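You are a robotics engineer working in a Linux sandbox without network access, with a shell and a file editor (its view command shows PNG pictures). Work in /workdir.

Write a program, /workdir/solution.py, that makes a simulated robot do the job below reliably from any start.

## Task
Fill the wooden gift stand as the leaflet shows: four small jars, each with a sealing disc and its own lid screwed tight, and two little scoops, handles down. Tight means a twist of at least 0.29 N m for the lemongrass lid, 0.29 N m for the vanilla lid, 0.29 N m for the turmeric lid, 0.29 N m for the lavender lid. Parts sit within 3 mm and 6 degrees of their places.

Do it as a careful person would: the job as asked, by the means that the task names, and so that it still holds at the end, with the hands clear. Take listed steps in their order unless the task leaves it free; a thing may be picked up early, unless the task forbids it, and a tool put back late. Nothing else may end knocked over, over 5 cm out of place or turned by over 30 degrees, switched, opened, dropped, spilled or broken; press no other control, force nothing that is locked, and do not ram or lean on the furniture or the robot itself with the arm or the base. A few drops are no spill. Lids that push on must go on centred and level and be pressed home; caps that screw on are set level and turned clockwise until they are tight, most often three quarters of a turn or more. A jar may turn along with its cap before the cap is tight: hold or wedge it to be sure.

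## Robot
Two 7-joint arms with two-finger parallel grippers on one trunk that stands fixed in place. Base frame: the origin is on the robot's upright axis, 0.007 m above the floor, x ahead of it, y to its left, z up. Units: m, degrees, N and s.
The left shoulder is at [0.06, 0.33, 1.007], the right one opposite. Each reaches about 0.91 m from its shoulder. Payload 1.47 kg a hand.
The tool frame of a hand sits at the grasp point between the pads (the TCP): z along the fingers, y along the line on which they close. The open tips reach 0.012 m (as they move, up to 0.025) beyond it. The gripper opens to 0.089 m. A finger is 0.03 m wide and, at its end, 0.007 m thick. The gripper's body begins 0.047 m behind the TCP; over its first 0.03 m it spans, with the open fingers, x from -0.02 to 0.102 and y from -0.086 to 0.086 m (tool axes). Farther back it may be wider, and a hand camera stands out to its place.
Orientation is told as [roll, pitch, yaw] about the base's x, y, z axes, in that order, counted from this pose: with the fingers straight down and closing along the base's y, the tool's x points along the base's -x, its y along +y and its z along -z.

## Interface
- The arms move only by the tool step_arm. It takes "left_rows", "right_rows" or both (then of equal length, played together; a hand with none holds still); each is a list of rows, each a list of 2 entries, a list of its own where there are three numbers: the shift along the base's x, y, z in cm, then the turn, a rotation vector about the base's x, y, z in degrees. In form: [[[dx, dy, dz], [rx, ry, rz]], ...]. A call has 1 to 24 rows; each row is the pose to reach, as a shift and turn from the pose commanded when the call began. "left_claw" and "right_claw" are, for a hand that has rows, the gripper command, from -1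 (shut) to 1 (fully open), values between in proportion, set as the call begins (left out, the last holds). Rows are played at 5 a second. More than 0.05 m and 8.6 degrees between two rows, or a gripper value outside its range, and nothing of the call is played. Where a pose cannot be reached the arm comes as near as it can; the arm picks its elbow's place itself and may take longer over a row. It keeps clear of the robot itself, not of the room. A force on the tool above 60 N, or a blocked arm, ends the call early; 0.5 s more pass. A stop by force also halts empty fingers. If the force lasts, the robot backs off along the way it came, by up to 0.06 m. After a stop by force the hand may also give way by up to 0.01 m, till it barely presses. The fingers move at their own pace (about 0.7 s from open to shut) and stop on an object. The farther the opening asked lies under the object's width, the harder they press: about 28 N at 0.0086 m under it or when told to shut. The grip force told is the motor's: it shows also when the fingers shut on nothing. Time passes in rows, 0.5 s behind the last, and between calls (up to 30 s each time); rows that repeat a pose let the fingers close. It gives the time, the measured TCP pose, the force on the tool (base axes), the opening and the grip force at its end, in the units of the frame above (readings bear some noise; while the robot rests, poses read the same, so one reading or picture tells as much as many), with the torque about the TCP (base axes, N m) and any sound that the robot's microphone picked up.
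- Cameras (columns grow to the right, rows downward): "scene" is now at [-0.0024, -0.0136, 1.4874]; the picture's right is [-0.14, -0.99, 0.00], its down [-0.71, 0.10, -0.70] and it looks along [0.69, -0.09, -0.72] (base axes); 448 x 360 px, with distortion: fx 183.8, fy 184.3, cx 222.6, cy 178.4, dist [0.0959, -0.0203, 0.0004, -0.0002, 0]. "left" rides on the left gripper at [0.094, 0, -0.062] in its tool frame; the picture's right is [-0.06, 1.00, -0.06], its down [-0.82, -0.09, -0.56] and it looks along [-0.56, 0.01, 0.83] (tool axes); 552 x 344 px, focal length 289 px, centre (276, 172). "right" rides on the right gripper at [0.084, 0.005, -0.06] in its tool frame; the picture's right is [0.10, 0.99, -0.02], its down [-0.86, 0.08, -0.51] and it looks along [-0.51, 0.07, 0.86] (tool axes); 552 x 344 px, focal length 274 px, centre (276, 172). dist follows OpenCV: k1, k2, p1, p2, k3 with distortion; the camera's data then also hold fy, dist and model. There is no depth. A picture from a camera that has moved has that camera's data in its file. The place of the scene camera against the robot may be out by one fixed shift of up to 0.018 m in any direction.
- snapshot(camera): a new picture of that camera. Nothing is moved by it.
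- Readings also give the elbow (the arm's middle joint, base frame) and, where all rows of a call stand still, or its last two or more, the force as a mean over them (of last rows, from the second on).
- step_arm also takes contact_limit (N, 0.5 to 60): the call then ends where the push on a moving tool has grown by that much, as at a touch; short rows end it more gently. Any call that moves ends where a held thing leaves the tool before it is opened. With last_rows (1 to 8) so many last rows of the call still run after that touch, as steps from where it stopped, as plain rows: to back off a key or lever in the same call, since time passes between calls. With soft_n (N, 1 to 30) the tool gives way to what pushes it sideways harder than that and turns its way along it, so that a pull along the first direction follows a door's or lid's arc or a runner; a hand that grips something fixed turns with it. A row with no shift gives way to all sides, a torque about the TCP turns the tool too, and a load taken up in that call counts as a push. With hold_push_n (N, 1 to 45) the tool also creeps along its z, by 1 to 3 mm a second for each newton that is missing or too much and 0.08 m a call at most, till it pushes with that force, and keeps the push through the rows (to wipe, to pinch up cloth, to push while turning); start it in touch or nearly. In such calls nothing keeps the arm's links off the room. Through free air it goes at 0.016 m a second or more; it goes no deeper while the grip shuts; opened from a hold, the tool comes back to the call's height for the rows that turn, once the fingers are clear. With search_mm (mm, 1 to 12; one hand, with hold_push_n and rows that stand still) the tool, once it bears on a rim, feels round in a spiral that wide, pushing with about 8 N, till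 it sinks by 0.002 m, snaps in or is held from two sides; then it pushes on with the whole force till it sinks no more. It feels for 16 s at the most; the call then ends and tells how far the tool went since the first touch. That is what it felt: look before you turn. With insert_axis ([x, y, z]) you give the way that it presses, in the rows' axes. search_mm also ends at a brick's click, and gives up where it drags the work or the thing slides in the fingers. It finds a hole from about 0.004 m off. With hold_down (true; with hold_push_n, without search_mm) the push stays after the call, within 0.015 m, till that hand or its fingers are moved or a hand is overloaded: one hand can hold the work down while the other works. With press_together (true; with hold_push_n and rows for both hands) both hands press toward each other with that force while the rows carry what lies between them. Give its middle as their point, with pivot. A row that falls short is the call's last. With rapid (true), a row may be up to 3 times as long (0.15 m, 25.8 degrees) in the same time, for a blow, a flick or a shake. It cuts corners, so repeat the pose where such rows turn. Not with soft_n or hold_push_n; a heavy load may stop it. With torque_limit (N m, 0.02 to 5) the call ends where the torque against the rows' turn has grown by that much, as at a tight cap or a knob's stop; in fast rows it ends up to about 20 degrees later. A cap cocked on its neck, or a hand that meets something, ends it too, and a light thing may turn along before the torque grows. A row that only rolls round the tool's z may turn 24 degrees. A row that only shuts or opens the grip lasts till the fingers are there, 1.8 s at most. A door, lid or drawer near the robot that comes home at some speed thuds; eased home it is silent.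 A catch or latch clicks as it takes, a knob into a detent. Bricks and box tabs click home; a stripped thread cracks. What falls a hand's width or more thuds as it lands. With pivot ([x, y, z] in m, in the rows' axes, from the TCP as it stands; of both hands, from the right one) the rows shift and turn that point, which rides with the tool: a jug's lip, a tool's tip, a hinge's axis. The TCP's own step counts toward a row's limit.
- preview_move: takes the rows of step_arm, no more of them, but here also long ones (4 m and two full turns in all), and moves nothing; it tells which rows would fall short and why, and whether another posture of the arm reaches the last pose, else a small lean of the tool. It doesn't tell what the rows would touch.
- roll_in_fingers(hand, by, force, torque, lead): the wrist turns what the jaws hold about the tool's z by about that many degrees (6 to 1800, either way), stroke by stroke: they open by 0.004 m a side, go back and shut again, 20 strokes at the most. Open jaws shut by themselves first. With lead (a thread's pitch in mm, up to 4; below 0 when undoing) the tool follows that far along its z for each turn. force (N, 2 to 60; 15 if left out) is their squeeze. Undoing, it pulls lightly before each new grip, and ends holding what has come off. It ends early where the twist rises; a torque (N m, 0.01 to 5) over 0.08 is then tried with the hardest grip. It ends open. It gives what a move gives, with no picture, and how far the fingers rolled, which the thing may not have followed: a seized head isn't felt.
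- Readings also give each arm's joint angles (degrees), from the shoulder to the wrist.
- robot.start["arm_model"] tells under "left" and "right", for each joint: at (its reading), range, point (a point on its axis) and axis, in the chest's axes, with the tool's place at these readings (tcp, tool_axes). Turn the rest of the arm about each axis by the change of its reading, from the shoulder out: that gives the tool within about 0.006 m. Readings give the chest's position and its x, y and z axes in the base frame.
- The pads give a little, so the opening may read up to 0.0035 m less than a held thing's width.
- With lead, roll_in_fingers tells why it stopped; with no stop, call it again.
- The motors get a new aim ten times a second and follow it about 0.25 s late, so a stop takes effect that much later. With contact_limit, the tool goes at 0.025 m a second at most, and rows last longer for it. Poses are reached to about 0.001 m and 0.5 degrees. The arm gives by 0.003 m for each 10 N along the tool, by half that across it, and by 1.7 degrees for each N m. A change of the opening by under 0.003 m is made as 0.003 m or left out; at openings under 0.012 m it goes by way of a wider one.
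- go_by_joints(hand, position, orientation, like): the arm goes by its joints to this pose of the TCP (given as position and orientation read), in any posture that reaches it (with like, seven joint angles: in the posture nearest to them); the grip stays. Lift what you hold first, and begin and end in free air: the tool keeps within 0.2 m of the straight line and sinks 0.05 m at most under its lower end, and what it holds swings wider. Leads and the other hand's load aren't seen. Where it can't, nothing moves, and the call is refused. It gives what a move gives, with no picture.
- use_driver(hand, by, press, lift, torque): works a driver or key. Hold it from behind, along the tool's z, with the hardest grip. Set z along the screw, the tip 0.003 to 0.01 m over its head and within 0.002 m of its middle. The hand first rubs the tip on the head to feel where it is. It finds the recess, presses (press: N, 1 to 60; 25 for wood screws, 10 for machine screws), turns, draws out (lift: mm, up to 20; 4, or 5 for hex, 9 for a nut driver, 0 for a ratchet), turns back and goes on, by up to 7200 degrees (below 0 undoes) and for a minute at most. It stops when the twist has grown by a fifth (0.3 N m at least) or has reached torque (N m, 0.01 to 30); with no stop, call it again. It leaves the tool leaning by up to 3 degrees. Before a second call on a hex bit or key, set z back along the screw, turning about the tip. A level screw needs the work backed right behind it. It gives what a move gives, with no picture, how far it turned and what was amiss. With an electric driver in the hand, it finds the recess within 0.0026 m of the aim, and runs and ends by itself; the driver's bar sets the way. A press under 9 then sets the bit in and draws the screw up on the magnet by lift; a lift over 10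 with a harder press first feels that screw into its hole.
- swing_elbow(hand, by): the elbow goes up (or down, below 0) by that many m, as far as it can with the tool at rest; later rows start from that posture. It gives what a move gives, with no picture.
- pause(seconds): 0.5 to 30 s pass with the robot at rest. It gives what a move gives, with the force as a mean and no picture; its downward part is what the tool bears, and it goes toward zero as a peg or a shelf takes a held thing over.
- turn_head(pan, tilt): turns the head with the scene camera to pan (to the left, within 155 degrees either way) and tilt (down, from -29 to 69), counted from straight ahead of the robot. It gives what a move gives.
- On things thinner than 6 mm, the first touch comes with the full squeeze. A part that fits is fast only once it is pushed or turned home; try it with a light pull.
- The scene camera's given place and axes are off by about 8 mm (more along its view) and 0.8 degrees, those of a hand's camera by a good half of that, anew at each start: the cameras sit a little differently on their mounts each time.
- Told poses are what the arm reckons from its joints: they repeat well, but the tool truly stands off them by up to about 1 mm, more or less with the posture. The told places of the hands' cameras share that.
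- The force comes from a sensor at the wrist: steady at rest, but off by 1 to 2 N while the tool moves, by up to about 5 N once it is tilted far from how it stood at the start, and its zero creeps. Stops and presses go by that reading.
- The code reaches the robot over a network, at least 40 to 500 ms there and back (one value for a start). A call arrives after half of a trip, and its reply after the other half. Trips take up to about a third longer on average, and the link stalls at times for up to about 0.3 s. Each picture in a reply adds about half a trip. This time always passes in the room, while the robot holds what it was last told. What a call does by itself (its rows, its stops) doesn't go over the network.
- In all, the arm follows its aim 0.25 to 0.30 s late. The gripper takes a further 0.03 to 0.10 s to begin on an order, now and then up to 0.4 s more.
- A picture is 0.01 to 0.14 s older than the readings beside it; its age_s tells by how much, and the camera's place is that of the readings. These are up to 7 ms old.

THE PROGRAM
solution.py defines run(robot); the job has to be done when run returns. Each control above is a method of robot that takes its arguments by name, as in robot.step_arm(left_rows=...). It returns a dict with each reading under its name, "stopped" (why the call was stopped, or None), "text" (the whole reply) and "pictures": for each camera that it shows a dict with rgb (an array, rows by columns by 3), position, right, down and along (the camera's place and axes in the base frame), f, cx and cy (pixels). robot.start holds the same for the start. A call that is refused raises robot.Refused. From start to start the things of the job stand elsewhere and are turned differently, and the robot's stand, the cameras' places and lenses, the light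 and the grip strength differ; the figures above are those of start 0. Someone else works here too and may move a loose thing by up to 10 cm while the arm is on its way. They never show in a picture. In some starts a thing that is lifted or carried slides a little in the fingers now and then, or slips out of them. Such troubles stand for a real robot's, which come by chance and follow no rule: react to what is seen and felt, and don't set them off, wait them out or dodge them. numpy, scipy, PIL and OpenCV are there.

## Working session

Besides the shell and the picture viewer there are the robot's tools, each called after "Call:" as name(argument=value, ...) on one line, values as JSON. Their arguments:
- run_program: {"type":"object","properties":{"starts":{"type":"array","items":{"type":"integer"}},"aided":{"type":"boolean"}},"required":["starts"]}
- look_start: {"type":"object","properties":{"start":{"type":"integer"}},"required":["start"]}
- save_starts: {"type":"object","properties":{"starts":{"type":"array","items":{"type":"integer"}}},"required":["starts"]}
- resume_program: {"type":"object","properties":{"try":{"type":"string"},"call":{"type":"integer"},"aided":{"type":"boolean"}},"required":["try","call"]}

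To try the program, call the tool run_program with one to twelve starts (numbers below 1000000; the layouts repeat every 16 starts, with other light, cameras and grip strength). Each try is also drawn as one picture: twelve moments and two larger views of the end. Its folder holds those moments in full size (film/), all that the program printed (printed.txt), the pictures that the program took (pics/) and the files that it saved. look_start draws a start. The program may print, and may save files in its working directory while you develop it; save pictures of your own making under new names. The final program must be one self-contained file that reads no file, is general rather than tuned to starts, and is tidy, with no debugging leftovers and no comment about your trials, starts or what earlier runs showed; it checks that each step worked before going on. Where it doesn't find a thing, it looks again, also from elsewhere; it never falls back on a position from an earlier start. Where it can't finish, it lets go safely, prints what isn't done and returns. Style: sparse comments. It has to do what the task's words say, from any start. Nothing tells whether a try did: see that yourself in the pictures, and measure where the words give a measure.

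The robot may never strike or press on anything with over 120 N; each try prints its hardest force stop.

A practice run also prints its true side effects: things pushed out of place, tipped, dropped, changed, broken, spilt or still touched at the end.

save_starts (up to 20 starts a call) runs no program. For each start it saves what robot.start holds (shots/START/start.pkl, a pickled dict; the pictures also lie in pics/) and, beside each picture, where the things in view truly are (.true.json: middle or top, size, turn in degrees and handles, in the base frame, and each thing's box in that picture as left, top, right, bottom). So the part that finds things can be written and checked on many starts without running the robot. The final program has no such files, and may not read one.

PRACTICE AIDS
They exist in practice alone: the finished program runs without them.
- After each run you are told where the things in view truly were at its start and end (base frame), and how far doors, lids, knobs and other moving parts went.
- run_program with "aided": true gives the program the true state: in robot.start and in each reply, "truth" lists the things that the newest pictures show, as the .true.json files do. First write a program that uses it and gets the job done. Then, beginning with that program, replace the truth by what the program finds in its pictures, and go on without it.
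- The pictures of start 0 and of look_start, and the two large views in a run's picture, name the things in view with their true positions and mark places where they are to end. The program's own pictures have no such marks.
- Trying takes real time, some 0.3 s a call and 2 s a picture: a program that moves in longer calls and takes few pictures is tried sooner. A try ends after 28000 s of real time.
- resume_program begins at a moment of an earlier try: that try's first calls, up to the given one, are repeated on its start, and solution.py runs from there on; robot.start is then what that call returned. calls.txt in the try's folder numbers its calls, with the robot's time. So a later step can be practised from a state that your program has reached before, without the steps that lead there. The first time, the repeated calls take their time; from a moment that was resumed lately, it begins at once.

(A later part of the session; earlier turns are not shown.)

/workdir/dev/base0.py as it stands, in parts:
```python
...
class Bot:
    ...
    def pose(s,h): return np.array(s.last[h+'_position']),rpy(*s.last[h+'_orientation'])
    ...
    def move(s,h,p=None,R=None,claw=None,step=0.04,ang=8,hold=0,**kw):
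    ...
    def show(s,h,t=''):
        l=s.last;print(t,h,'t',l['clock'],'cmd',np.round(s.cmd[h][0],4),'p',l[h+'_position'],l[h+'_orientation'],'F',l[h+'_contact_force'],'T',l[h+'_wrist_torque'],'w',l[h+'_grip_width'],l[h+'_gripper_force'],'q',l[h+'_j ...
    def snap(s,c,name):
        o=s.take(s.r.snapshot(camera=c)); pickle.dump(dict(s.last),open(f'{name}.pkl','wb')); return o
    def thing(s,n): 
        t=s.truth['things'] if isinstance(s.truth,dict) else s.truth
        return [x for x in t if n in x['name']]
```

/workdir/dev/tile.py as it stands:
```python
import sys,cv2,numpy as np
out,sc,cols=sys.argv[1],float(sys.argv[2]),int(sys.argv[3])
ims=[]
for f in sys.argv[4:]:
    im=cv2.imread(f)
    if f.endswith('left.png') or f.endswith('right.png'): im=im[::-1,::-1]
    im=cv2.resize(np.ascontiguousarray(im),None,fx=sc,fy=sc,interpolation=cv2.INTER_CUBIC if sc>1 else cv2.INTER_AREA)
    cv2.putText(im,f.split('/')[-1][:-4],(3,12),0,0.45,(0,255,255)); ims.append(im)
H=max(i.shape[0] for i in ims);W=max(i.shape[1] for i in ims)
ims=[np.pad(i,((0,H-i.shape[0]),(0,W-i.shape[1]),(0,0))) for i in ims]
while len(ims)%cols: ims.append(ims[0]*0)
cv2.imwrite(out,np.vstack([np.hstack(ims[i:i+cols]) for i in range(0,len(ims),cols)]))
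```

View /workdir/tmp/t.png

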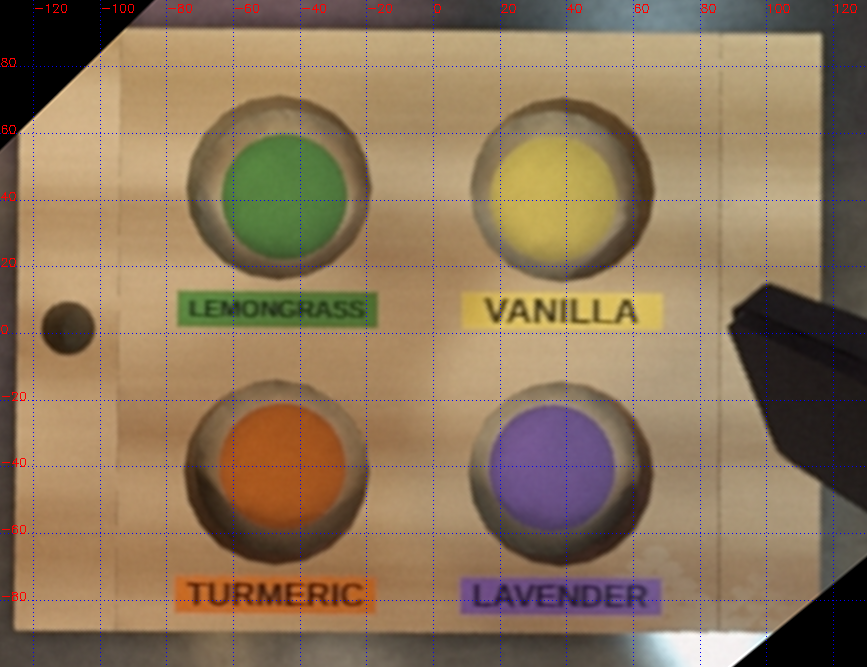

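```bash
cd /workdir; cat >> dev/base0.py <<'E'
SH={'left':np.array([0.06,0.33,1.007]),'right':np.array([0.06,-0.33,1.007])}
UP=np.array([0,0,1.])
def att(yaw,tilt,spin=0): return Rot.from_euler('ZY',[yaw,-tilt],degrees=True).as_matrix()@np.diag([1.,-1,-1])@Rot.from_euler('z',spin,degrees=True).as_matrix()
def az(h,p): return np.degrees(np.arctan2(p[1]-SH[h][1],p[0]-SH[h][0]))
def tip(w): return 0.012+np.sqrt(0.055**2-(0.035465-(0.0889-w)/2)**2)-0.042039
def claw(w): return float(np.clip(w/0.089*2-1,-1,1))
def tcp(pt,yaw,tilt,w,h):
    R=att(yaw,tilt); t=np.radians(max(tilt,1)); o=np.array([np.cos(np.radians(yaw)),np.sin(np.radians(yaw)),0])
    u=(-h*np.tan(t)+min(h/np.tan(t),0.03/np.cos(t)-h*np.tan(t)))/2
    return np.array(pt)-u*o-R@np.array([-0.015,0,tip(w)]),R
LOG=open('log.txt','w')
def print(*a): LOG.write(' '.join(map(str,a))+'\n'); LOG.flush()
def tr(b,n,k=0): x=b.thing(n)[k]; return (x['centre'],x['yaw'],x['tilt'])
def extra(o): return {k:v for k,v in o.items() if not k.startswith(('left_','right_','chest','head','text','truth','pictures','clock')) and v}
def sh(b,h,t=''):
    l=b.last;print(t,l['clock'],'err',np.round(1000*(l[h+'_position']-b.cmd[h][0]),1),'z',l[h+'_position'][2],'yaw',l[h+'_orientation'][2],'F',l[h+'_contact_force'],'T',l[h+'_wrist_torque'],'w',l[h+'_grip_width'],l[h+'_gripper_force'])
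E
cat dev/base0.py > solution.py; cat >> solution.py <<'E'
def run(robot):
    b=Bot(robot)
    st=np.array([0.559,-0.079,0.9105]); a=np.radians(-101); ex=np.array([np.cos(a),np.sin(a),0]); ey=np.array([-np.sin(a),np.cos(a),0])
    for h in SH:
        p,R=b.pose(h)
        q7=b.last[h+'_joint angles'][6]; turn=-q7*np.sign(robot.start['arm_model'][h]['axis'][6][2])
        b.move(h,None,Rot.from_euler('z',turn,degrees=True).as_matrix()@R)
    home={'left':([0.4,0.25,1.2],att(0,10)),'right':([0.4,-0.4,1.2],att(0,10))}
    for h in SH: b.move(h,*home[h])
    pk=st+0.0425*(ex-ey)
    def fine(h,p,R):
        b.move(h,p,R,hold=1); sh(b,h,' coarse')
        for i in range(3):
            b.cmd[h]=b.pose(h); b.move(h,p,R,hold=1); sh(b,h,' fine')
    h='left'; j=np.array(tr(b,'lavender jar')[0]); j[2]=0.901+0.016
    p,R=tcp(j,az(h,j)+20,20,.054,.015)
    b.move(h,p+.1*UP,R,claw=claw(.07)); b.snap(h,'j0'); fine(h,p,R); b.snap(h,'j1')
    b.move(h,claw=-1,hold=4); sh(b,h,'grip'); print(tr(b,'lavender jar'))
    b.move(h,p+.09*UP); sh(b,h,'lift'); print(tr(b,'lavender jar'));b.snap(h,'j2')
    p,R=tcp(pk+(.016-.012)*UP,az(h,pk),20,.054,.015)
    b.move(h,p+.09*UP,R); fine(h,p+.016*UP,R); print(tr(b,'lavender jar'),pk)
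    o=b.move(h,p-.004*UP,R,step=.002,contact_limit=4); sh(b,h,'down'); print(tr(b,'lavender jar'),p,extra(o))
    o=b.move(h,hold=2); sh(b,h,'still')
    o=b.move(h,hold=2,hold_push_n=8,search_mm=4,insert_axis=[0,0,-1]); sh(b,h,'search'); print(tr(b,'lavender jar'),extra(o)); b.cmd[h]=b.pose(h)
    o=b.move(h,hold=2); sh(b,h,'still')
    b.move(h,claw=claw(.066),hold=3); sh(b,h,'open'); b.move(h,p+.1*UP); b.snap(h,'j3'); print(tr(b,'lavender jar')); b.move(h,*home[h])
    h='right'; d=np.array(tr(b,'disc')[0]); d[2]=0.9004+0.002
    p,R=tcp(d,az(h,d),20,.05,.007)
    b.move(h,p+.07*UP,R,claw=claw(.062)); b.snap(h,'d0'); fine(h,p,R)
    b.move(h,claw=claw(.046),hold=4); sh(b,h,'grip'); print(tr(b,'disc'))
    b.move(h,p+.06*UP); sh(b,h,'lift'); print(tr(b,'disc'));b.snap(h,'d1')
    top=pk+(.046-.012)*UP
    p,R=tcp(top+(.002-.008)*UP,az(h,pk),20,.05,.007)
    b.move(h,p+.03*UP,R); fine(h,p+.012*UP,R)
    o=b.move(h,p-.004*UP,R,step=.002,contact_limit=3); sh(b,h,'down'); print(tr(b,'disc'),p,extra(o))
    b.move(h,claw=claw(.066),hold=3); sh(b,h,'open'); b.move(h,p+.07*UP); b.snap(h,'d2'); print(tr(b,'disc'))
    d=np.array(tr(b,'lavender lid')[0]); d[2]=0.9004+0.002
    p,R=tcp(d,az(h,d)-20,20,.057,.009)
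    b.move(h,p+.07*UP,R,claw=claw(.066)); b.snap(h,'l0'); fine(h,p,R)
    b.move(h,claw=-1,hold=4); sh(b,h,'grip'); print(tr(b,'lavender lid'))
    b.move(h,p+.06*UP); sh(b,h,'lift'); print(tr(b,'lavender lid'));b.snap(h,'l1')
    p,R=tcp(top+(.002-.008)*UP,az(h,pk)+50,20,.057,.009)
    b.move(h,p+.03*UP,R); fine(h,p+.014*UP,R)
    o=b.move(h,p-.004*UP,R,step=.002,contact_limit=4); sh(b,h,'down'); print(tr(b,'lavender lid'),p,extra(o))
E
```

```text
(no output)
```

Call:
run_program(starts=[0], aided=true)

```text
start 0: the program ran to its end; ended at 100 s after 60 calls; force stops 0; side effects: batch lid lavender is still touched; picture: runs/004_start0/film.png
truly, at the start (base frame, m): gift stand middle [0.559, -0.079, 0.902], turned -101.0 degrees; small lemongrass jar middle [0.653, 0.252, 0.924], turned 29.0 degrees; sealing disc middle [0.529, -0.284, 0.905], turned -179.0 degrees; small vanilla jar middle [0.597, 0.147, 0.924], turned -115.0 degrees; sealing disc middle [0.529, -0.352, 0.905], turned -179.0 degrees; small turmeric jar middle [0.522, 0.179, 0.924], turned -84.0 degrees; sealing disc middle [0.53, -0.42, 0.905], turned -179.0 degrees; small lavender jar middle [0.53, 0.281, 0.924], turned 40.0 degrees; sealing disc middle [0.531, -0.489, 0.905], turned -179.0 degrees; little wooden scoop middle [0.497, 0.116, 0.936], turned -65.0 degrees; little wooden scoop middle [0.653, 0.08, 0.928], turned -167.0 degrees; lemongrass lid middle [0.622, -0.344, 0.907], turned 14.0 degrees; vanilla lid middle [0.633, -0.416, 0.907], turned 44.0 degrees; turmeric lid middle [0.596, -0.497, 0.907], turned 14.0 degrees; lavender lid middle [0.595, -0.279, 0.907], turned -58.0 degrees; jar board middle [0.556, 0.188, 0.901], turned -103.0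 degrees
truly, at the end (base frame, m): gift stand middle [0.561, -0.082, 0.902], turned -103.0 degrees; small lemongrass jar middle [0.653, 0.252, 0.924], turned 29.0 degrees; sealing disc middle [0.521, -0.286, 0.905], turned -180.0 degrees; small vanilla jar middle [0.597, 0.147, 0.924], turned -115.0 degrees; sealing disc middle [0.53, -0.352, 0.905], turned -179.0 degrees; small turmeric jar middle [0.522, 0.179, 0.924], turned -84.0 degrees; sealing disc middle [0.531, -0.42, 0.905], turned -179.0 degrees; small lavender jar middle [0.509, -0.114, 0.922], turned -19.0 degrees; sealing disc middle [0.531, -0.489, 0.905], turned -179.0 degrees; little wooden scoop middle [0.497, 0.116, 0.936], turned -65.0 degrees; little wooden scoop middle [0.653, 0.08, 0.928], turned -167.0 degrees; lemongrass lid middle [0.622, -0.344, 0.907], turned 13.0 degrees; vanilla lid middle [0.633, -0.416, 0.907], turned 44.0 degrees; turmeric lid middle [0.596, -0.497, 0.907], turned 14.0 degrees; lavender lid middle [0.509, -0.114, 0.947], turned 32.0 degrees; lid board middle [0.572, -0.386, 0.897], turned -89.0 degrees
```

```bash
cd /workdir; R=$(ls -d runs/* | tail -1); cat $R/log.txt; tail -1 $R/calls.txt; python3 dev/tile.py tmp/t.png 1 3 $(ls $R/pics/*.png | grep -v 000_)
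```

```text
 coarse 16.1 err [-0.  -0.4 -0. ] z 0.9427 yaw -166.2 F [-0.2, -0.2, 0.0] T [0.03, -0.04, 0.02] w 0.07 0.0
 fine 17.3 err [ 0.1 -0.3  0.2] z 0.9429 yaw -165.6 F [-0.1, -0.2, 0.1] T [0.03, -0.01, 0.02] w 0.07 0.1
 fine 19.1 err [-0.   0.6 -0.1] z 0.9426 yaw -165.8 F [-0.1, -0.6, -0.1] T [0.05, -0.02, 0.02] w 0.07 0.2
 fine 20.2 err [-0.2  0.3 -0.1] z 0.9426 yaw -166.1 F [-0.2, -0.5, 0.0] T [0.07, -0.03, 0.03] w 0.07 0.1
grip 22.2 err [ 0.1 -0.4  0.4] z 0.9431 yaw -166.2 F [0.4, -0.5, 2.5] T [0.11, -0.02, 0.01] w 0.0536 28.0
([0.53, 0.281, 0.924], 40.0, 0)
lift 23.4 err [-0.9  0.4 -0.2] z 1.0325 yaw -166.2 F [0.3, -0.3, -1.6] T [0.04, 0.03, 0.02] w 0.0536 27.7
([0.53, 0.281, 1.013], 40.0, 0)
 coarse 27.5 err [-0.9  0.5 -0.9] z 0.9553 yaw 135.3 F [-0.4, -0.4, -0.8] T [0.08, -0.04, 0.05] w 0.0536 27.7
 fine 28.6 err [0.9 0.1 0.5] z 0.9567 yaw 135.3 F [-0.4, -0.2, -1.0] T [0.05, -0.05, 0.04] w 0.0536 28.0
 fine 29.6 err [-0.2 -0.   0.4] z 0.9566 yaw 135.2 F [-0.5, -0.3, -1.0] T [0.05, -0.07, 0.04] w 0.0536 28.2
 fine 30.6 err [-0.3 -0.4 -0.1] z 0.9561 yaw 135.8 F [-0.4, -0.2, -0.9] T [0.05, -0.05, 0.04] w 0.0536 27.8
([0.509, -0.113, 0.937], -18.0, 0) [ 0.50917146 -0.11260977  0.9105    ]
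STOP stopped in row 11 (left hand): the force on the tool changed by as much as was asked; the commanded pose now lies on the row's line, as far along as the tool got
down 33.5 err [0. 0. 0.] z 0.9414 yaw 135.8 F [-0.3, -0.4, 0.0] T [0.08, -0.03, 0.04] w 0.0536 27.8
([0.51, -0.114, 0.922], -18.0, 0) [ 0.50638841 -0.10986738  0.94023489] {'stopped': "stopped in row 11 (left hand): the force on the tool changed by as much as was asked; the commanded pose now lies on the row's line, as far along as the tool got", "left joints allow a turn about the tool's z of": [210.0, -180.0], 'stopped in row 11 (left hand)': "the force on the tool changed by as much as was asked; the commanded pose now lies on the row's line, as far along as the tool got"}
still 34.8 err [0. 0. 0.] z 0.9414 yaw 135.8 F [-0.3, -0.3, 0.2] T [0.08, -0.04, 0.04] w 0.0536 27.5
search 52.0 err [ 0.   0.3 -0.8] z 0.9406 yaw 134.9 F [1.6, -1.4, 5.8] T [-0.09, -0.11, 0.1] w 0.0533 28.0
([0.51, -0.113, 0.922], -19.0, 0) {"left joints allow a turn about the tool's z of": [210.0, -180.0], 'the left tool went since the first touch': [0.0001, 0.0004, -0.0007]}
still 53.2 err [-0.3  0.2  0. ] z 0.9406 yaw 134.9 F [1.6, -1.7, 6.2] T [0.07, -0.05, 0.08] w 0.0533 27.9
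open 55.7 err [-0.5  0.3  0. ] z 0.9406 yaw 134.9 F [-0.5, -0.2, 0.1] T [0.04, -0.08, 0.04] w 0.0655 0.0
([0.509, -0.113, 0.922], -19.0, 0)
 coarse 64.2 err [-0.2 -0.4  0.2] z 0.9289 yaw -174.6 F [-0.5, -0.1, 0.5] T [0.01, -0.05, 0.0] w 0.0619 0.2
 fine 65.2 err [-0.2 -0.2  0.2] z 0.9289 yaw -173.9 F [-0.4, 0.2, 0.4] T [-0.04, -0.05, -0.02] w 0.0619 0.0
 fine 66.2 err [0.9 0.3 0.1] z 0.9288 yaw -174.5 F [-0.3, 0.2, 0.6] T [-0.04, -0.02, -0.02] w 0.0619 0.1
 fine 67.3 err [-0.6 -0.1 -0.7] z 0.928 yaw -174.5 F [-0.8, 0.0, 0.7] T [-0.01, -0.08, -0.01] w 0.0619 0.0
grip 69.8 err [1.1 0.4 4.3] z 0.933 yaw -174.3 F [-0.9, 0.2, 7.5] T [-0.03, -0.03, -0.01] w 0.0461 9.3
([0.53, -0.284, 0.907], 180.0, 0)
STOP stopped in row 2 (right hand): the held thing left the tool; the commanded pose is now the measured one
lift 71.0 err [0. 0. 0.] z 0.988 yaw -174.3 F [-0.3, 0.2, 0.9] T [-0.04, -0.01, -0.02] w 0.0461 0.0
([0.521, -0.286, 0.905], -180.0, 0)
 coarse 73.8 err [-0.2  0.2 -0. ] z 0.9768 yaw -154.3 F [-0.6, 0.1, 0.6] T [-0.04, -0.06, -0.02] w 0.0461 0.0
 fine 74.8 err [-0.1  0.2  0.1] z 0.9769 yaw -154.2 F [-0.5, 0.1, 0.5] T [-0.04, -0.05, -0.02] w 0.0461 0.0
 fine 75.9 err [-0.1  0.2  0.1] z 0.9769 yaw -154.2 F [-0.5, 0.2, 0.4] T [-0.05, -0.05, -0.02] w 0.0461 0.1
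 fine 76.9 err [ 0.7 -0.9  0.1] z 0.9769 yaw -154.3 F [-0.6, 0.4, 0.4] T [-0.08, -0.07, -0.04] w 0.0461 0.1
STOP stopped in row 5 (right hand): the force on the tool changed by as much as was asked; the commanded pose now lies on the row's line, as far along as the tool got
down 78.6 err [0. 0. 0.] z 0.9718 yaw -154.1 F [-0.8, 0.1, 1.0] T [-0.05, -0.04, -0.03] w 0.0461 0.7
([0.521, -0.286, 0.905], -180.0, 0) [ 0.50739919 -0.11346752  0.96484642] {'stopped': "stopped in row 5 (right hand): the force on the tool changed by as much as was asked; the commanded pose now lies on the row's line, as far along as the tool got", "right joints allow a turn about the tool's z of": [180.0, -180.0], 'stopped in row 5 (right hand)': "the force on the tool changed by as much as was asked; the commanded pose now lies on the row's line, as far along as the tool got"}
open 80.2 err [0. 0. 0.] z 0.9718 yaw -154.1 F [-0.3, 0.1, 0.3] T [-0.03, -0.03, -0.02] w 0.0661 0.0
([0.521, -0.286, 0.905], -180.0, 0)
 coarse 84.5 err [-0.3 -0.3 -0.3] z 0.9273 yaw 165.3 F [-0.5, 0.8, 0.6] T [-0.12, -0.05, -0.04] w 0.0661 0.1
 fine 85.6 err [-0.1  0.9 -0. ] z 0.9276 yaw 165.3 F [-0.6, 0.4, 0.4] T [-0.06, -0.08, -0.02] w 0.0661 0.1
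 fine 86.6 err [-0.2 -0.2 -0. ] z 0.9276 yaw 165.3 F [-0.6, 0.7, 0.5] T [-0.1, -0.06, -0.03] w 0.0661 0.2
 fine 87.6 err [ 0.7 -0.3 -0. ] z 0.9276 yaw 165.3 F [-0.4, 0.5, 0.5] T [-0.07, -0.04, -0.02] w 0.0661 0.1
grip 89.5 err [ 0.6 -0.6  0.2] z 0.9278 yaw 165.5 F [-0.4, 0.3, 0.4] T [-0.03, -0.05, -0.01] w 0.0569 28.1
([0.596, -0.28, 0.907], -59.0, 0)
lift 90.5 err [ 0.4 -0.5 -0.2] z 0.9874 yaw 165.5 F [-0.2, 0.7, 0.5] T [-0.09, -0.01, -0.04] w 0.0569 27.8
([0.595, -0.28, 0.967], -59.0, 0)
 coarse 94.8 err [-0.1 -0.4 -0.3] z 0.9774 yaw -103.9 F [0.0, -0.1, 0.6] T [-0.02, 0.01, 0.0] w 0.0569 27.3
 fine 95.9 err [0.2 0.5 1.2] z 0.9789 yaw -104.4 F [-0.5, 0.2, 0.6] T [-0.06, -0.06, -0.03] w 0.0569 27.7
 fine 96.9 err [-0.  -0.6 -0.3] z 0.9774 yaw -104.4 F [0.0, 0.2, 0.4] T [-0.06, 0.02, 0.0] w 0.0569 28.3
 fine 97.9 err [ 0.1  0.7 -0.3] z 0.9774 yaw -103.9 F [-0.2, 0.6, 0.7] T [-0.13, -0.02, -0.02] w 0.0569 28.2
STOP stopped in row 9 (right hand): the force on the tool changed by as much as was asked; the commanded pose now lies on the row's line, as far along as the tool got
down 100.2 err [0. 0. 0.] z 0.9678 yaw -103.9 F [-0.2, 0.0, 0.5] T [0.02, -0.01, -0.01] w 0.0569 27.9
([0.509, -0.114, 0.947], 32.0, 0) [ 0.5082058  -0.11643334  0.96372323] {'stopped': "stopped in row 9 (right hand): the force on the tool changed by as much as was asked; the commanded pose now lies on the row's line, as far along as the tool got", "right joints allow a turn about the tool's z of": [240.0, -100.0], 'stopped in row 9 (right hand)': "the force on the tool changed by as much as was asked; the commanded pose now lies on the row's line, as far along as the tool got"}
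60 100.2 s step_arm
```

View /workdir/tmp/t.png

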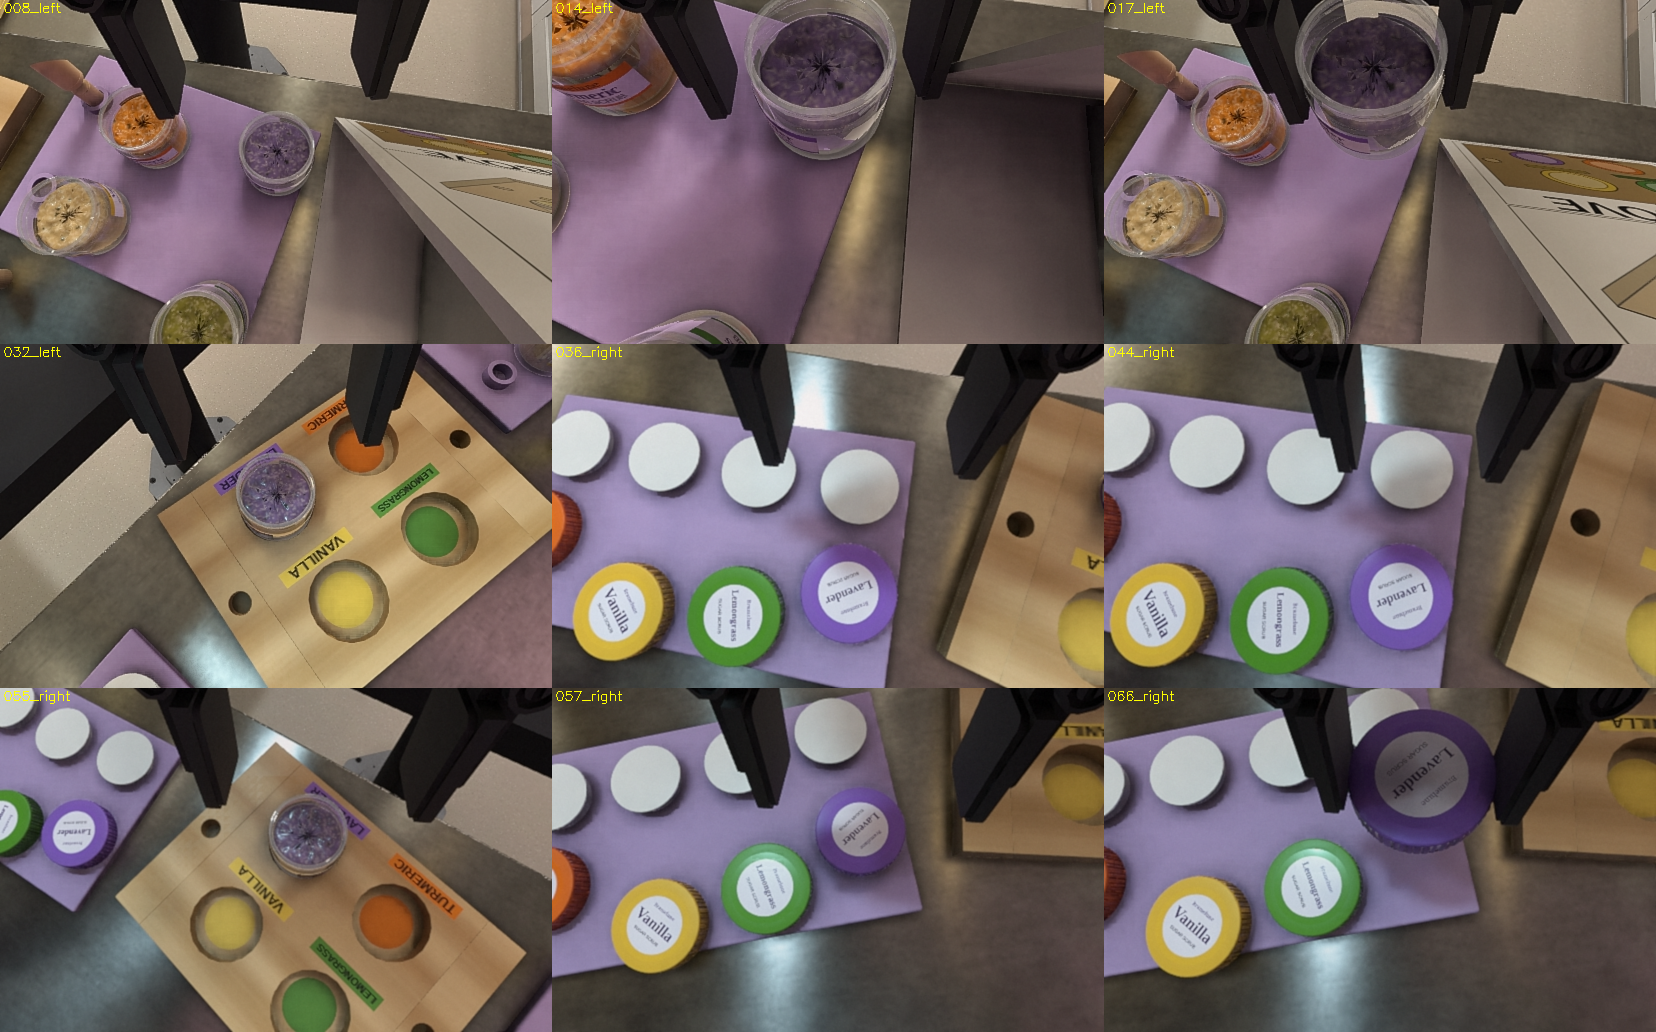

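```bash
cd /workdir; grep -n snapshot runs/004_start0/calls.txt | tr '\n' ' '; cat dev/base0.py > solution.py; cat >> solution.py <<'E'
def run(robot):
    b=Bot(robot)
    b.move('left',[0.42,0.0,1.1],att(-60,30))
    b.move('left',[0.43,-0.12,1.0],att(-60,50,0))
    b.move('left',[0.42,-0.13,0.99],att(-60,42,-170)); b.show('left')
    h='right'; d=np.array(tr(b,'disc')[0]); d[2]=0.9004
    p,R=tcp(d,az(h,d),20,.058,.008)
    b.move(h,p+.02*UP,R,claw=claw(.058),hold=2)
    o=b.move(h,p-.004*UP,R,step=.002,contact_limit=3); sh(b,h,'touch'); print(p,b.pose(h)[0]); b.snap('left','a')
    z=b.pose(h)[0][2]-p[2]
    p,R=tcp(d+(z+.001)*UP,az(h,d),20,.05,.008)
    b.move(h,p,R,hold=1); sh(b,h,'at')
    for w in (.053,.0495,.046,.043,.04):
        o=b.move(h,claw=claw(w),hold=2); sh(b,h,f'grip {w}'); print(tr(b,'disc'),extra(o)); b.snap('left','a')
        if w==.046:b.snap(h,'a')
    b.move(h,p+.03*UP,step=.005); sh(b,h,'lift'); print(tr(b,'disc'));b.snap(h,'d1');b.snap('left','a')
E
```

```text
6:6 14.7 s snapshot 11:11 20.4 s snapshot 14:14 23.5 s snapshot 26:26 57.0 s snapshot 29:29 62.9 s snapshot 36:36 71.1 s snapshot 45:45 81.3 s snapshot 47:47 83.3 s snapshot 54:54 90.6 s snapshot 
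```

```bash
cd /workdir; python3 - <<'E'
s=open('solution.py').read()
a=s.index("    b.move('left',[0.42,0.0,1.1]"); e=s.index("    h='right'; d=")
s=s[:a]+"""    b.move('left',[0.42,0.05,1.12],att(-40,20,80))
    b.move('left',[0.40,-0.08,1.05],att(-45,30,165))
    b.move('left',[0.42,-0.18,0.96],att(-45,42,165)); b.show('left')
"""+s[e:]
open('solution.py','w').write(s)
E
```

```text
(no output)
```

Call:
resume_program(try="004_start0", call=28, aided=true)

```text
start 0: the program ran to its end; ended at 90 s after 21 calls; force stops 0; side effects: batch seal lemongrass is still touched; picture: runs/005_start0/film.png
truly, at the start (base frame, m): gift stand middle [0.559, -0.079, 0.902], turned -101.0 degrees; small lemongrass jar middle [0.653, 0.252, 0.924], turned 29.0 degrees; sealing disc middle [0.529, -0.284, 0.905], turned -179.0 degrees; small vanilla jar middle [0.597, 0.147, 0.924], turned -115.0 degrees; sealing disc middle [0.529, -0.352, 0.905], turned -179.0 degrees; small turmeric jar middle [0.522, 0.179, 0.924], turned -84.0 degrees; sealing disc middle [0.53, -0.42, 0.905], turned -179.0 degrees; small lavender jar middle [0.53, 0.281, 0.924], turned 40.0 degrees; sealing disc middle [0.531, -0.489, 0.905], turned -179.0 degrees; little wooden scoop middle [0.497, 0.116, 0.936], turned -65.0 degrees; little wooden scoop middle [0.653, 0.08, 0.928], turned -167.0 degrees; lemongrass lid middle [0.622, -0.344, 0.907], turned 14.0 degrees; vanilla lid middle [0.633, -0.416, 0.907], turned 44.0 degrees; turmeric lid middle [0.596, -0.497, 0.907], turned 14.0 degrees; lavender lid middle [0.595, -0.279, 0.907], turned -58.0 degrees; jar board middle [0.556, 0.188, 0.901], turned -103.0 degrees
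truly, at the end (base frame, m): gift stand middle [0.561, -0.082, 0.902], turned -103.0 degrees; small lemongrass jar middle [0.653, 0.252, 0.924], turned 29.0 degrees; sealing disc middle [0.525, -0.283, 0.927], turned -179.0 degrees; sealing disc middle [0.533, -0.352, 0.905], turned 180.0 degrees; sealing disc middle [0.533, -0.42, 0.905], turned 180.0 degrees; small lavender jar middle [0.509, -0.113, 0.922], turned -19.0 degrees; sealing disc middle [0.533, -0.488, 0.905], turned 180.0 degrees; lemongrass lid middle [0.626, -0.345, 0.907], turned 13.0 degrees; vanilla lid middle [0.636, -0.416, 0.907], turned 44.0 degrees; turmeric lid middle [0.598, -0.498, 0.907], turned 13.0 degrees; lavender lid middle [0.6, -0.28, 0.907], turned -59.0 degrees; lid board middle [0.575, -0.386, 0.897], turned -90.0 degrees; shea butter tub lid middle [0.777, -0.437, 0.955], turned -118.0 degrees; shea butter tub middle [0.777, -0.437, 0.926], turned -118.0 degrees; mixing bowl middle [0.839, -0.224, 0.955], turned -61.0 degrees; glass jar middle [0.658, -0.642, 0.922], turned -160.0 degrees
```

```bash
cd /workdir; R=$(ls -d runs/* | tail -1); cat $R/log.txt; tail -1 $R/calls.txt; python3 dev/tile.py tmp/t.png 1 3 $(ls $R/pics/*.png | grep -v 000_)
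```

```text
 left t 72.2 cmd [ 0.42 -0.18  0.96] p [0.4196, -0.1784, 0.9604] [-12.8, -40.4, -25.3] F [-0.6, -0.2, -0.4] T [0.02, -0.12, 0.08] w 0.0655 0.1 q [58.6, 11.2, -6.6, 121.9, -37.7, 6.6, -121.4]
STOP stopped in row 13 (right hand): the force on the tool changed by as much as was asked; the commanded pose now lies on the row's line, as far along as the tool got
touch 77.0 err [0. 0. 0.] z 0.9256 yaw -174.3 F [-1.0, 0.2, 1.2] T [-0.05, -0.06, -0.02] w 0.058 0.1
[ 0.52632682 -0.28426219  0.92544229] [ 0.526  -0.2851  0.9256]
at 78.2 err [ 0.2  0.6 -0.1] z 0.9278 yaw -174.5 F [-0.3, 0.2, 0.5] T [-0.04, -0.03, -0.02] w 0.058 0.1
grip 0.053 79.4 err [ 0.3  0.6 -0.1] z 0.9278 yaw -174.5 F [0.3, 0.2, 0.5] T [-0.04, 0.06, -0.02] w 0.0527 0.0
([0.529, -0.284, 0.905], -179.0, 0) {"right joints allow a turn about the tool's z of": [180.0, -220.0]}
grip 0.0495 80.8 err [0.3 0.7 0.4] z 0.9283 yaw -174.5 F [0.0, 0.5, 1.8] T [-0.05, 0.02, -0.02] w 0.05 2.2
([0.529, -0.284, 0.905], -179.0, 0) {"right joints allow a turn about the tool's z of": [180.0, -220.0]}
grip 0.046 83.5 err [1.1 1.2 3.7] z 0.9316 yaw -174.4 F [-0.6, 0.0, 7.1] T [-0.07, -0.02, -0.01] w 0.0468 9.5
([0.53, -0.283, 0.907], -180.0, 0) {"right joints allow a turn about the tool's z of": [180.0, -220.0]}
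grip 0.043 85.8 err [1.9 0.9 9. ] z 0.9369 yaw -174.4 F [0.0, -0.6, 12.1] T [-0.13, 0.08, -0.08] w 0.0409 9.2
([0.53, -0.284, 0.909], -178.0, 0) {"right joints allow a turn about the tool's z of": [180.0, -220.0]}
grip 0.04 87.2 err [ 2.1  0.8 10. ] z 0.9379 yaw -174.4 F [-2.9, 0.0, 14.7] T [-0.03, -0.05, -0.03] w 0.04 15.5
([0.527, -0.283, 0.908], -178.0, 0) {"right joints allow a turn about the tool's z of": [180.0, -220.0]}
lift 89.3 err [-0.1  0.4  0.3] z 0.9582 yaw -174.5 F [-0.2, 0.3, 0.5] T [-0.05, -0.01, -0.03] w 0.0373 3.0
([0.525, -0.283, 0.927], -179.0, 4)
49 89.6 s snapshot
```

View /workdir/tmp/t.png

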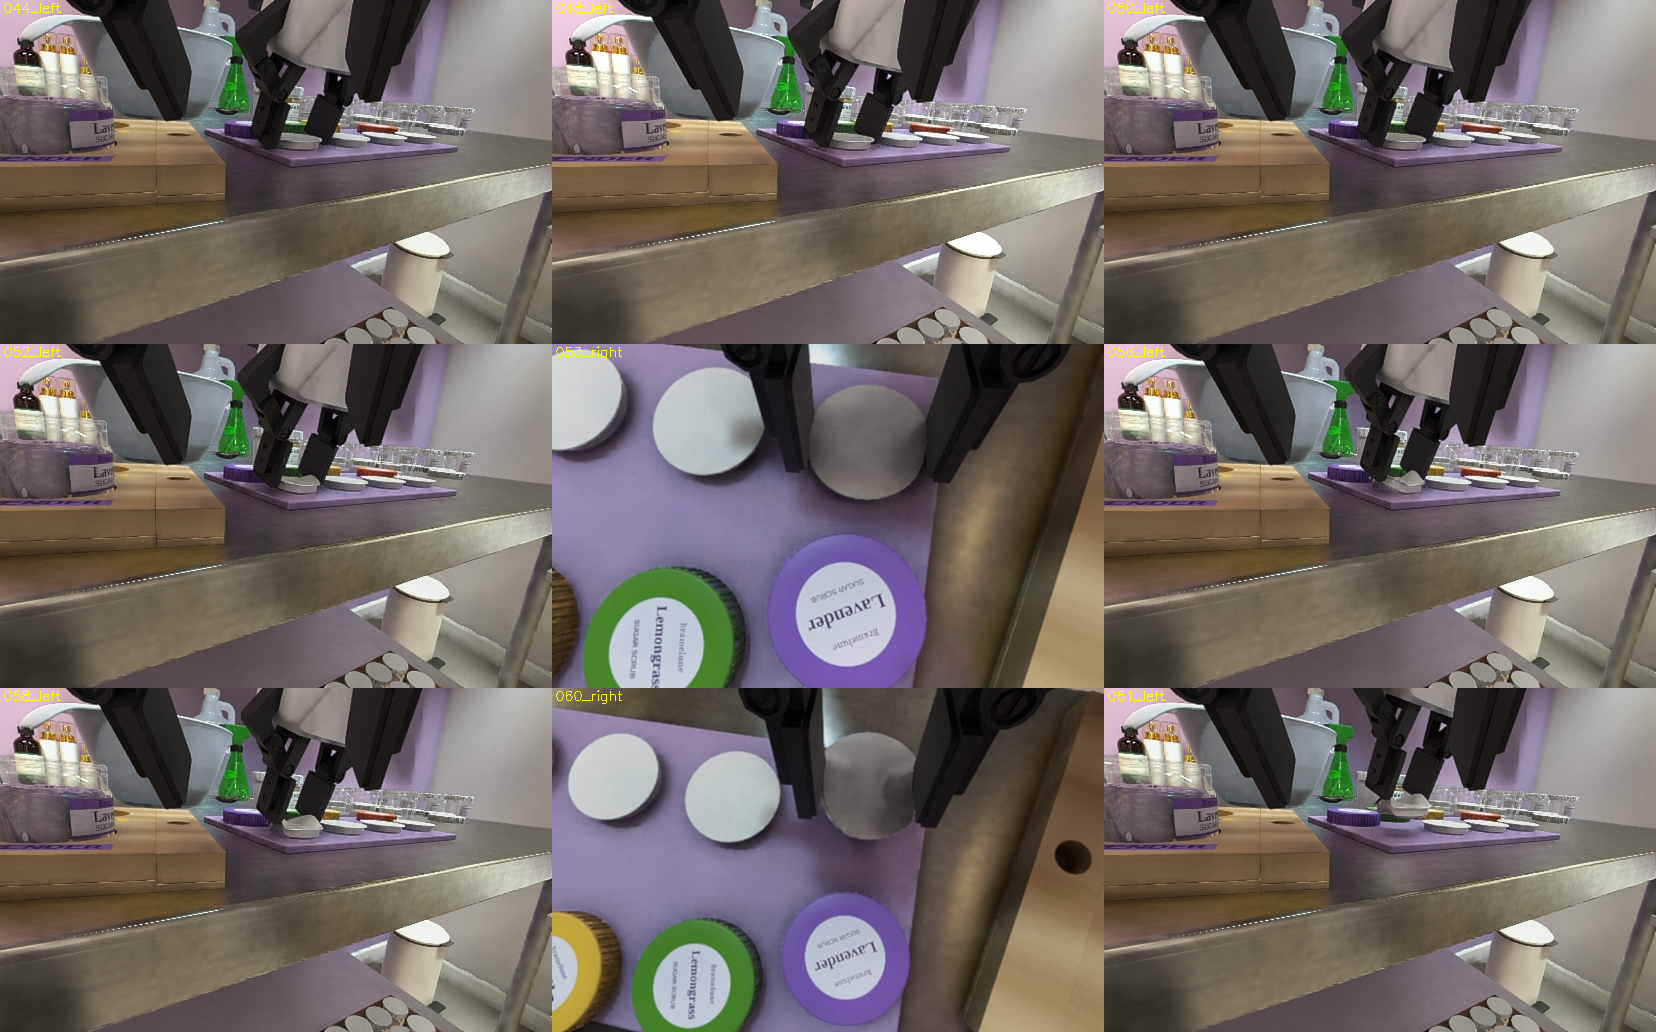

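```bash
cd /workdir; python3 - <<'E'
import cv2,numpy as np
ims=[cv2.resize(cv2.imread(f'runs/005_start0/pics/{n}_left.png')[::-1,::-1][90:170,240:350].copy(),None,fx=4,fy=4,interpolation=cv2.INTER_CUBIC) for n in('048','052','058','061')]
cv2.imwrite('tmp/t.png',np.hstack(ims))
E
cat dev/base0.py > solution.py; cat >> solution.py <<'E'
def run(robot):
    b=Bot(robot)
    h='right'
    for k,(ws,step,tilt,hh) in enumerate([((.049,),.005,20,.008),((.0475,),.005,20,.008),((.046,),.005,20,.008),((.046,),.03,20,.008),((.044,),.005,20,.008),((.0485,.045),.005,20,.008),((.0485,.042),.005,20,.008),((.0485,.045),.005,33,.008),((.0485,.045),.005,20,.004),((.0485,.045),.005,5,.008)]):
        k%=4; d=np.array(tr(b,'disc',k)[0]); d[2]=0.9004
        p,R=tcp(d+.001*UP,az(h,d),tilt,.05,hh)
        b.move(h,p+.04*UP,R,claw=claw(.058),hold=1);b.move(h,p,R,hold=1)
        print('=====',ws,step,tilt,hh,tr(b,'disc',k))
        def rep(t): l=b.last; print(t,np.round(1000*(l[h+'_position']-p),1),'F',l[h+'_contact_force'][2],'w',l[h+'_grip_width'],l[h+'_gripper_force'],tr(b,'disc',k),b.thing('disc')[k]['foot_top_z'])
        b.move(h,claw=claw(ws[0]),hold=2); rep('grip')
        b.move(h,p+(.008 if step<.01 else .03)*UP,step=step); rep('lift')
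        if len(ws)>1: b.move(h,claw=claw(ws[1]),hold=2); rep('more')
        b.move(h,p+.04*UP,step=.02); b.move(h,p+.04*UP+[0,.1,0],att(az(h,d)+20,tilt));b.move(h,p+.04*UP,R); rep('carried')
        b.move(h,p,R,step=.004,contact_limit=2.5); rep('down')
        b.move(h,claw=claw(.058),hold=2); b.move(h,p+.04*UP); rep('open')
E
```

```text
(no output)
```

View /workdir/tmp/t.png

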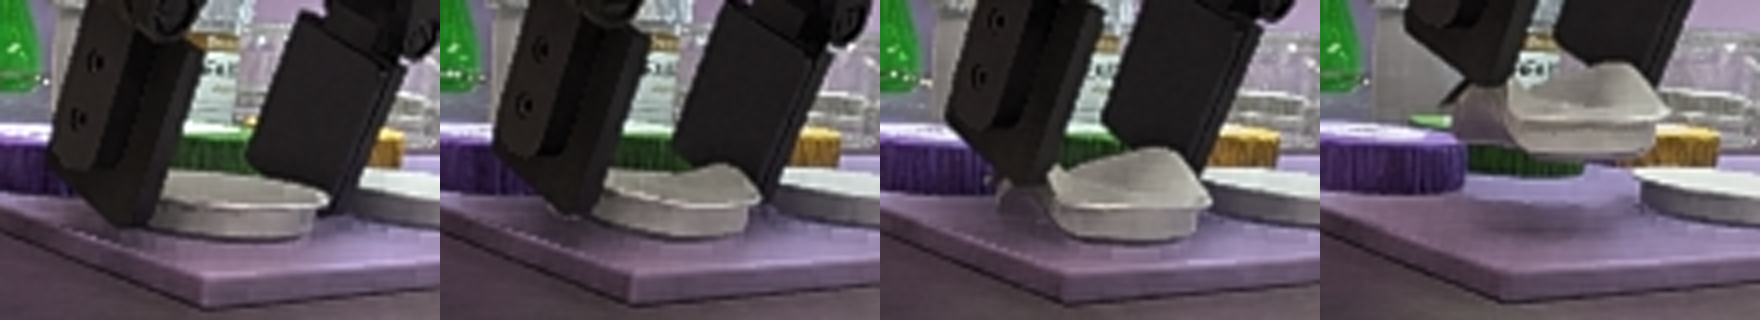

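Call:
resume_program(try="004_start0", call=29, aided=true)

```text
start 0: the program ran to its end; ended at 214 s after 105 calls; force stops 0; side effects: none; picture: runs/006_start0/film.png
truly, at the start (base frame, m): gift stand middle [0.559, -0.079, 0.902], turned -101.0 degrees; small lemongrass jar middle [0.653, 0.252, 0.924], turned 29.0 degrees; sealing disc middle [0.529, -0.284, 0.905], turned -179.0 degrees; small vanilla jar middle [0.597, 0.147, 0.924], turned -115.0 degrees; sealing disc middle [0.529, -0.352, 0.905], turned -179.0 degrees; small turmeric jar middle [0.522, 0.179, 0.924], turned -84.0 degrees; sealing disc middle [0.53, -0.42, 0.905], turned -179.0 degrees; small lavender jar middle [0.53, 0.281, 0.924], turned 40.0 degrees; sealing disc middle [0.531, -0.489, 0.905], turned -179.0 degrees; little wooden scoop middle [0.497, 0.116, 0.936], turned -65.0 degrees; little wooden scoop middle [0.653, 0.08, 0.928], turned -167.0 degrees; lemongrass lid middle [0.622, -0.344, 0.907], turned 14.0 degrees; vanilla lid middle [0.633, -0.416, 0.907], turned 44.0 degrees; turmeric lid middle [0.596, -0.497, 0.907], turned 14.0 degrees; lavender lid middle [0.595, -0.279, 0.907], turned -58.0 degrees; jar board middle [0.556, 0.188, 0.901], turned -103.0 degrees
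truly, at the end (base frame, m): gift stand middle [0.561, -0.063, 0.902], turned -106.0 degrees; small lemongrass jar middle [0.653, 0.252, 0.924], turned 29.0 degrees; sealing disc middle [0.529, -0.237, 0.903], turned 172.0 degrees; small vanilla jar middle [0.597, 0.147, 0.924], turned -115.0 degrees; sealing disc middle [0.557, -0.336, 0.905], turned -140.0 degrees; small turmeric jar middle [0.522, 0.179, 0.924], turned -84.0 degrees; sealing disc middle [0.534, -0.379, 0.905], turned 74.0 degrees; small lavender jar middle [0.508, -0.092, 0.922], turned -19.0 degrees; sealing disc middle [0.543, -0.484, 0.905], turned 143.0 degrees; little wooden scoop middle [0.497, 0.116, 0.936], turned -65.0 degrees; little wooden scoop middle [0.653, 0.08, 0.928], turned -167.0 degrees; lemongrass lid middle [0.627, -0.343, 0.907], turned 13.0 degrees; vanilla lid middle [0.637, -0.415, 0.907], turned 44.0 degrees; turmeric lid middle [0.606, -0.499, 0.907], turned 12.0 degrees; lavender lid middle [0.602, -0.278, 0.907], turned -59.0 degrees; lid board middle [0.576, -0.384, 0.897], turned -90.0 degrees
```

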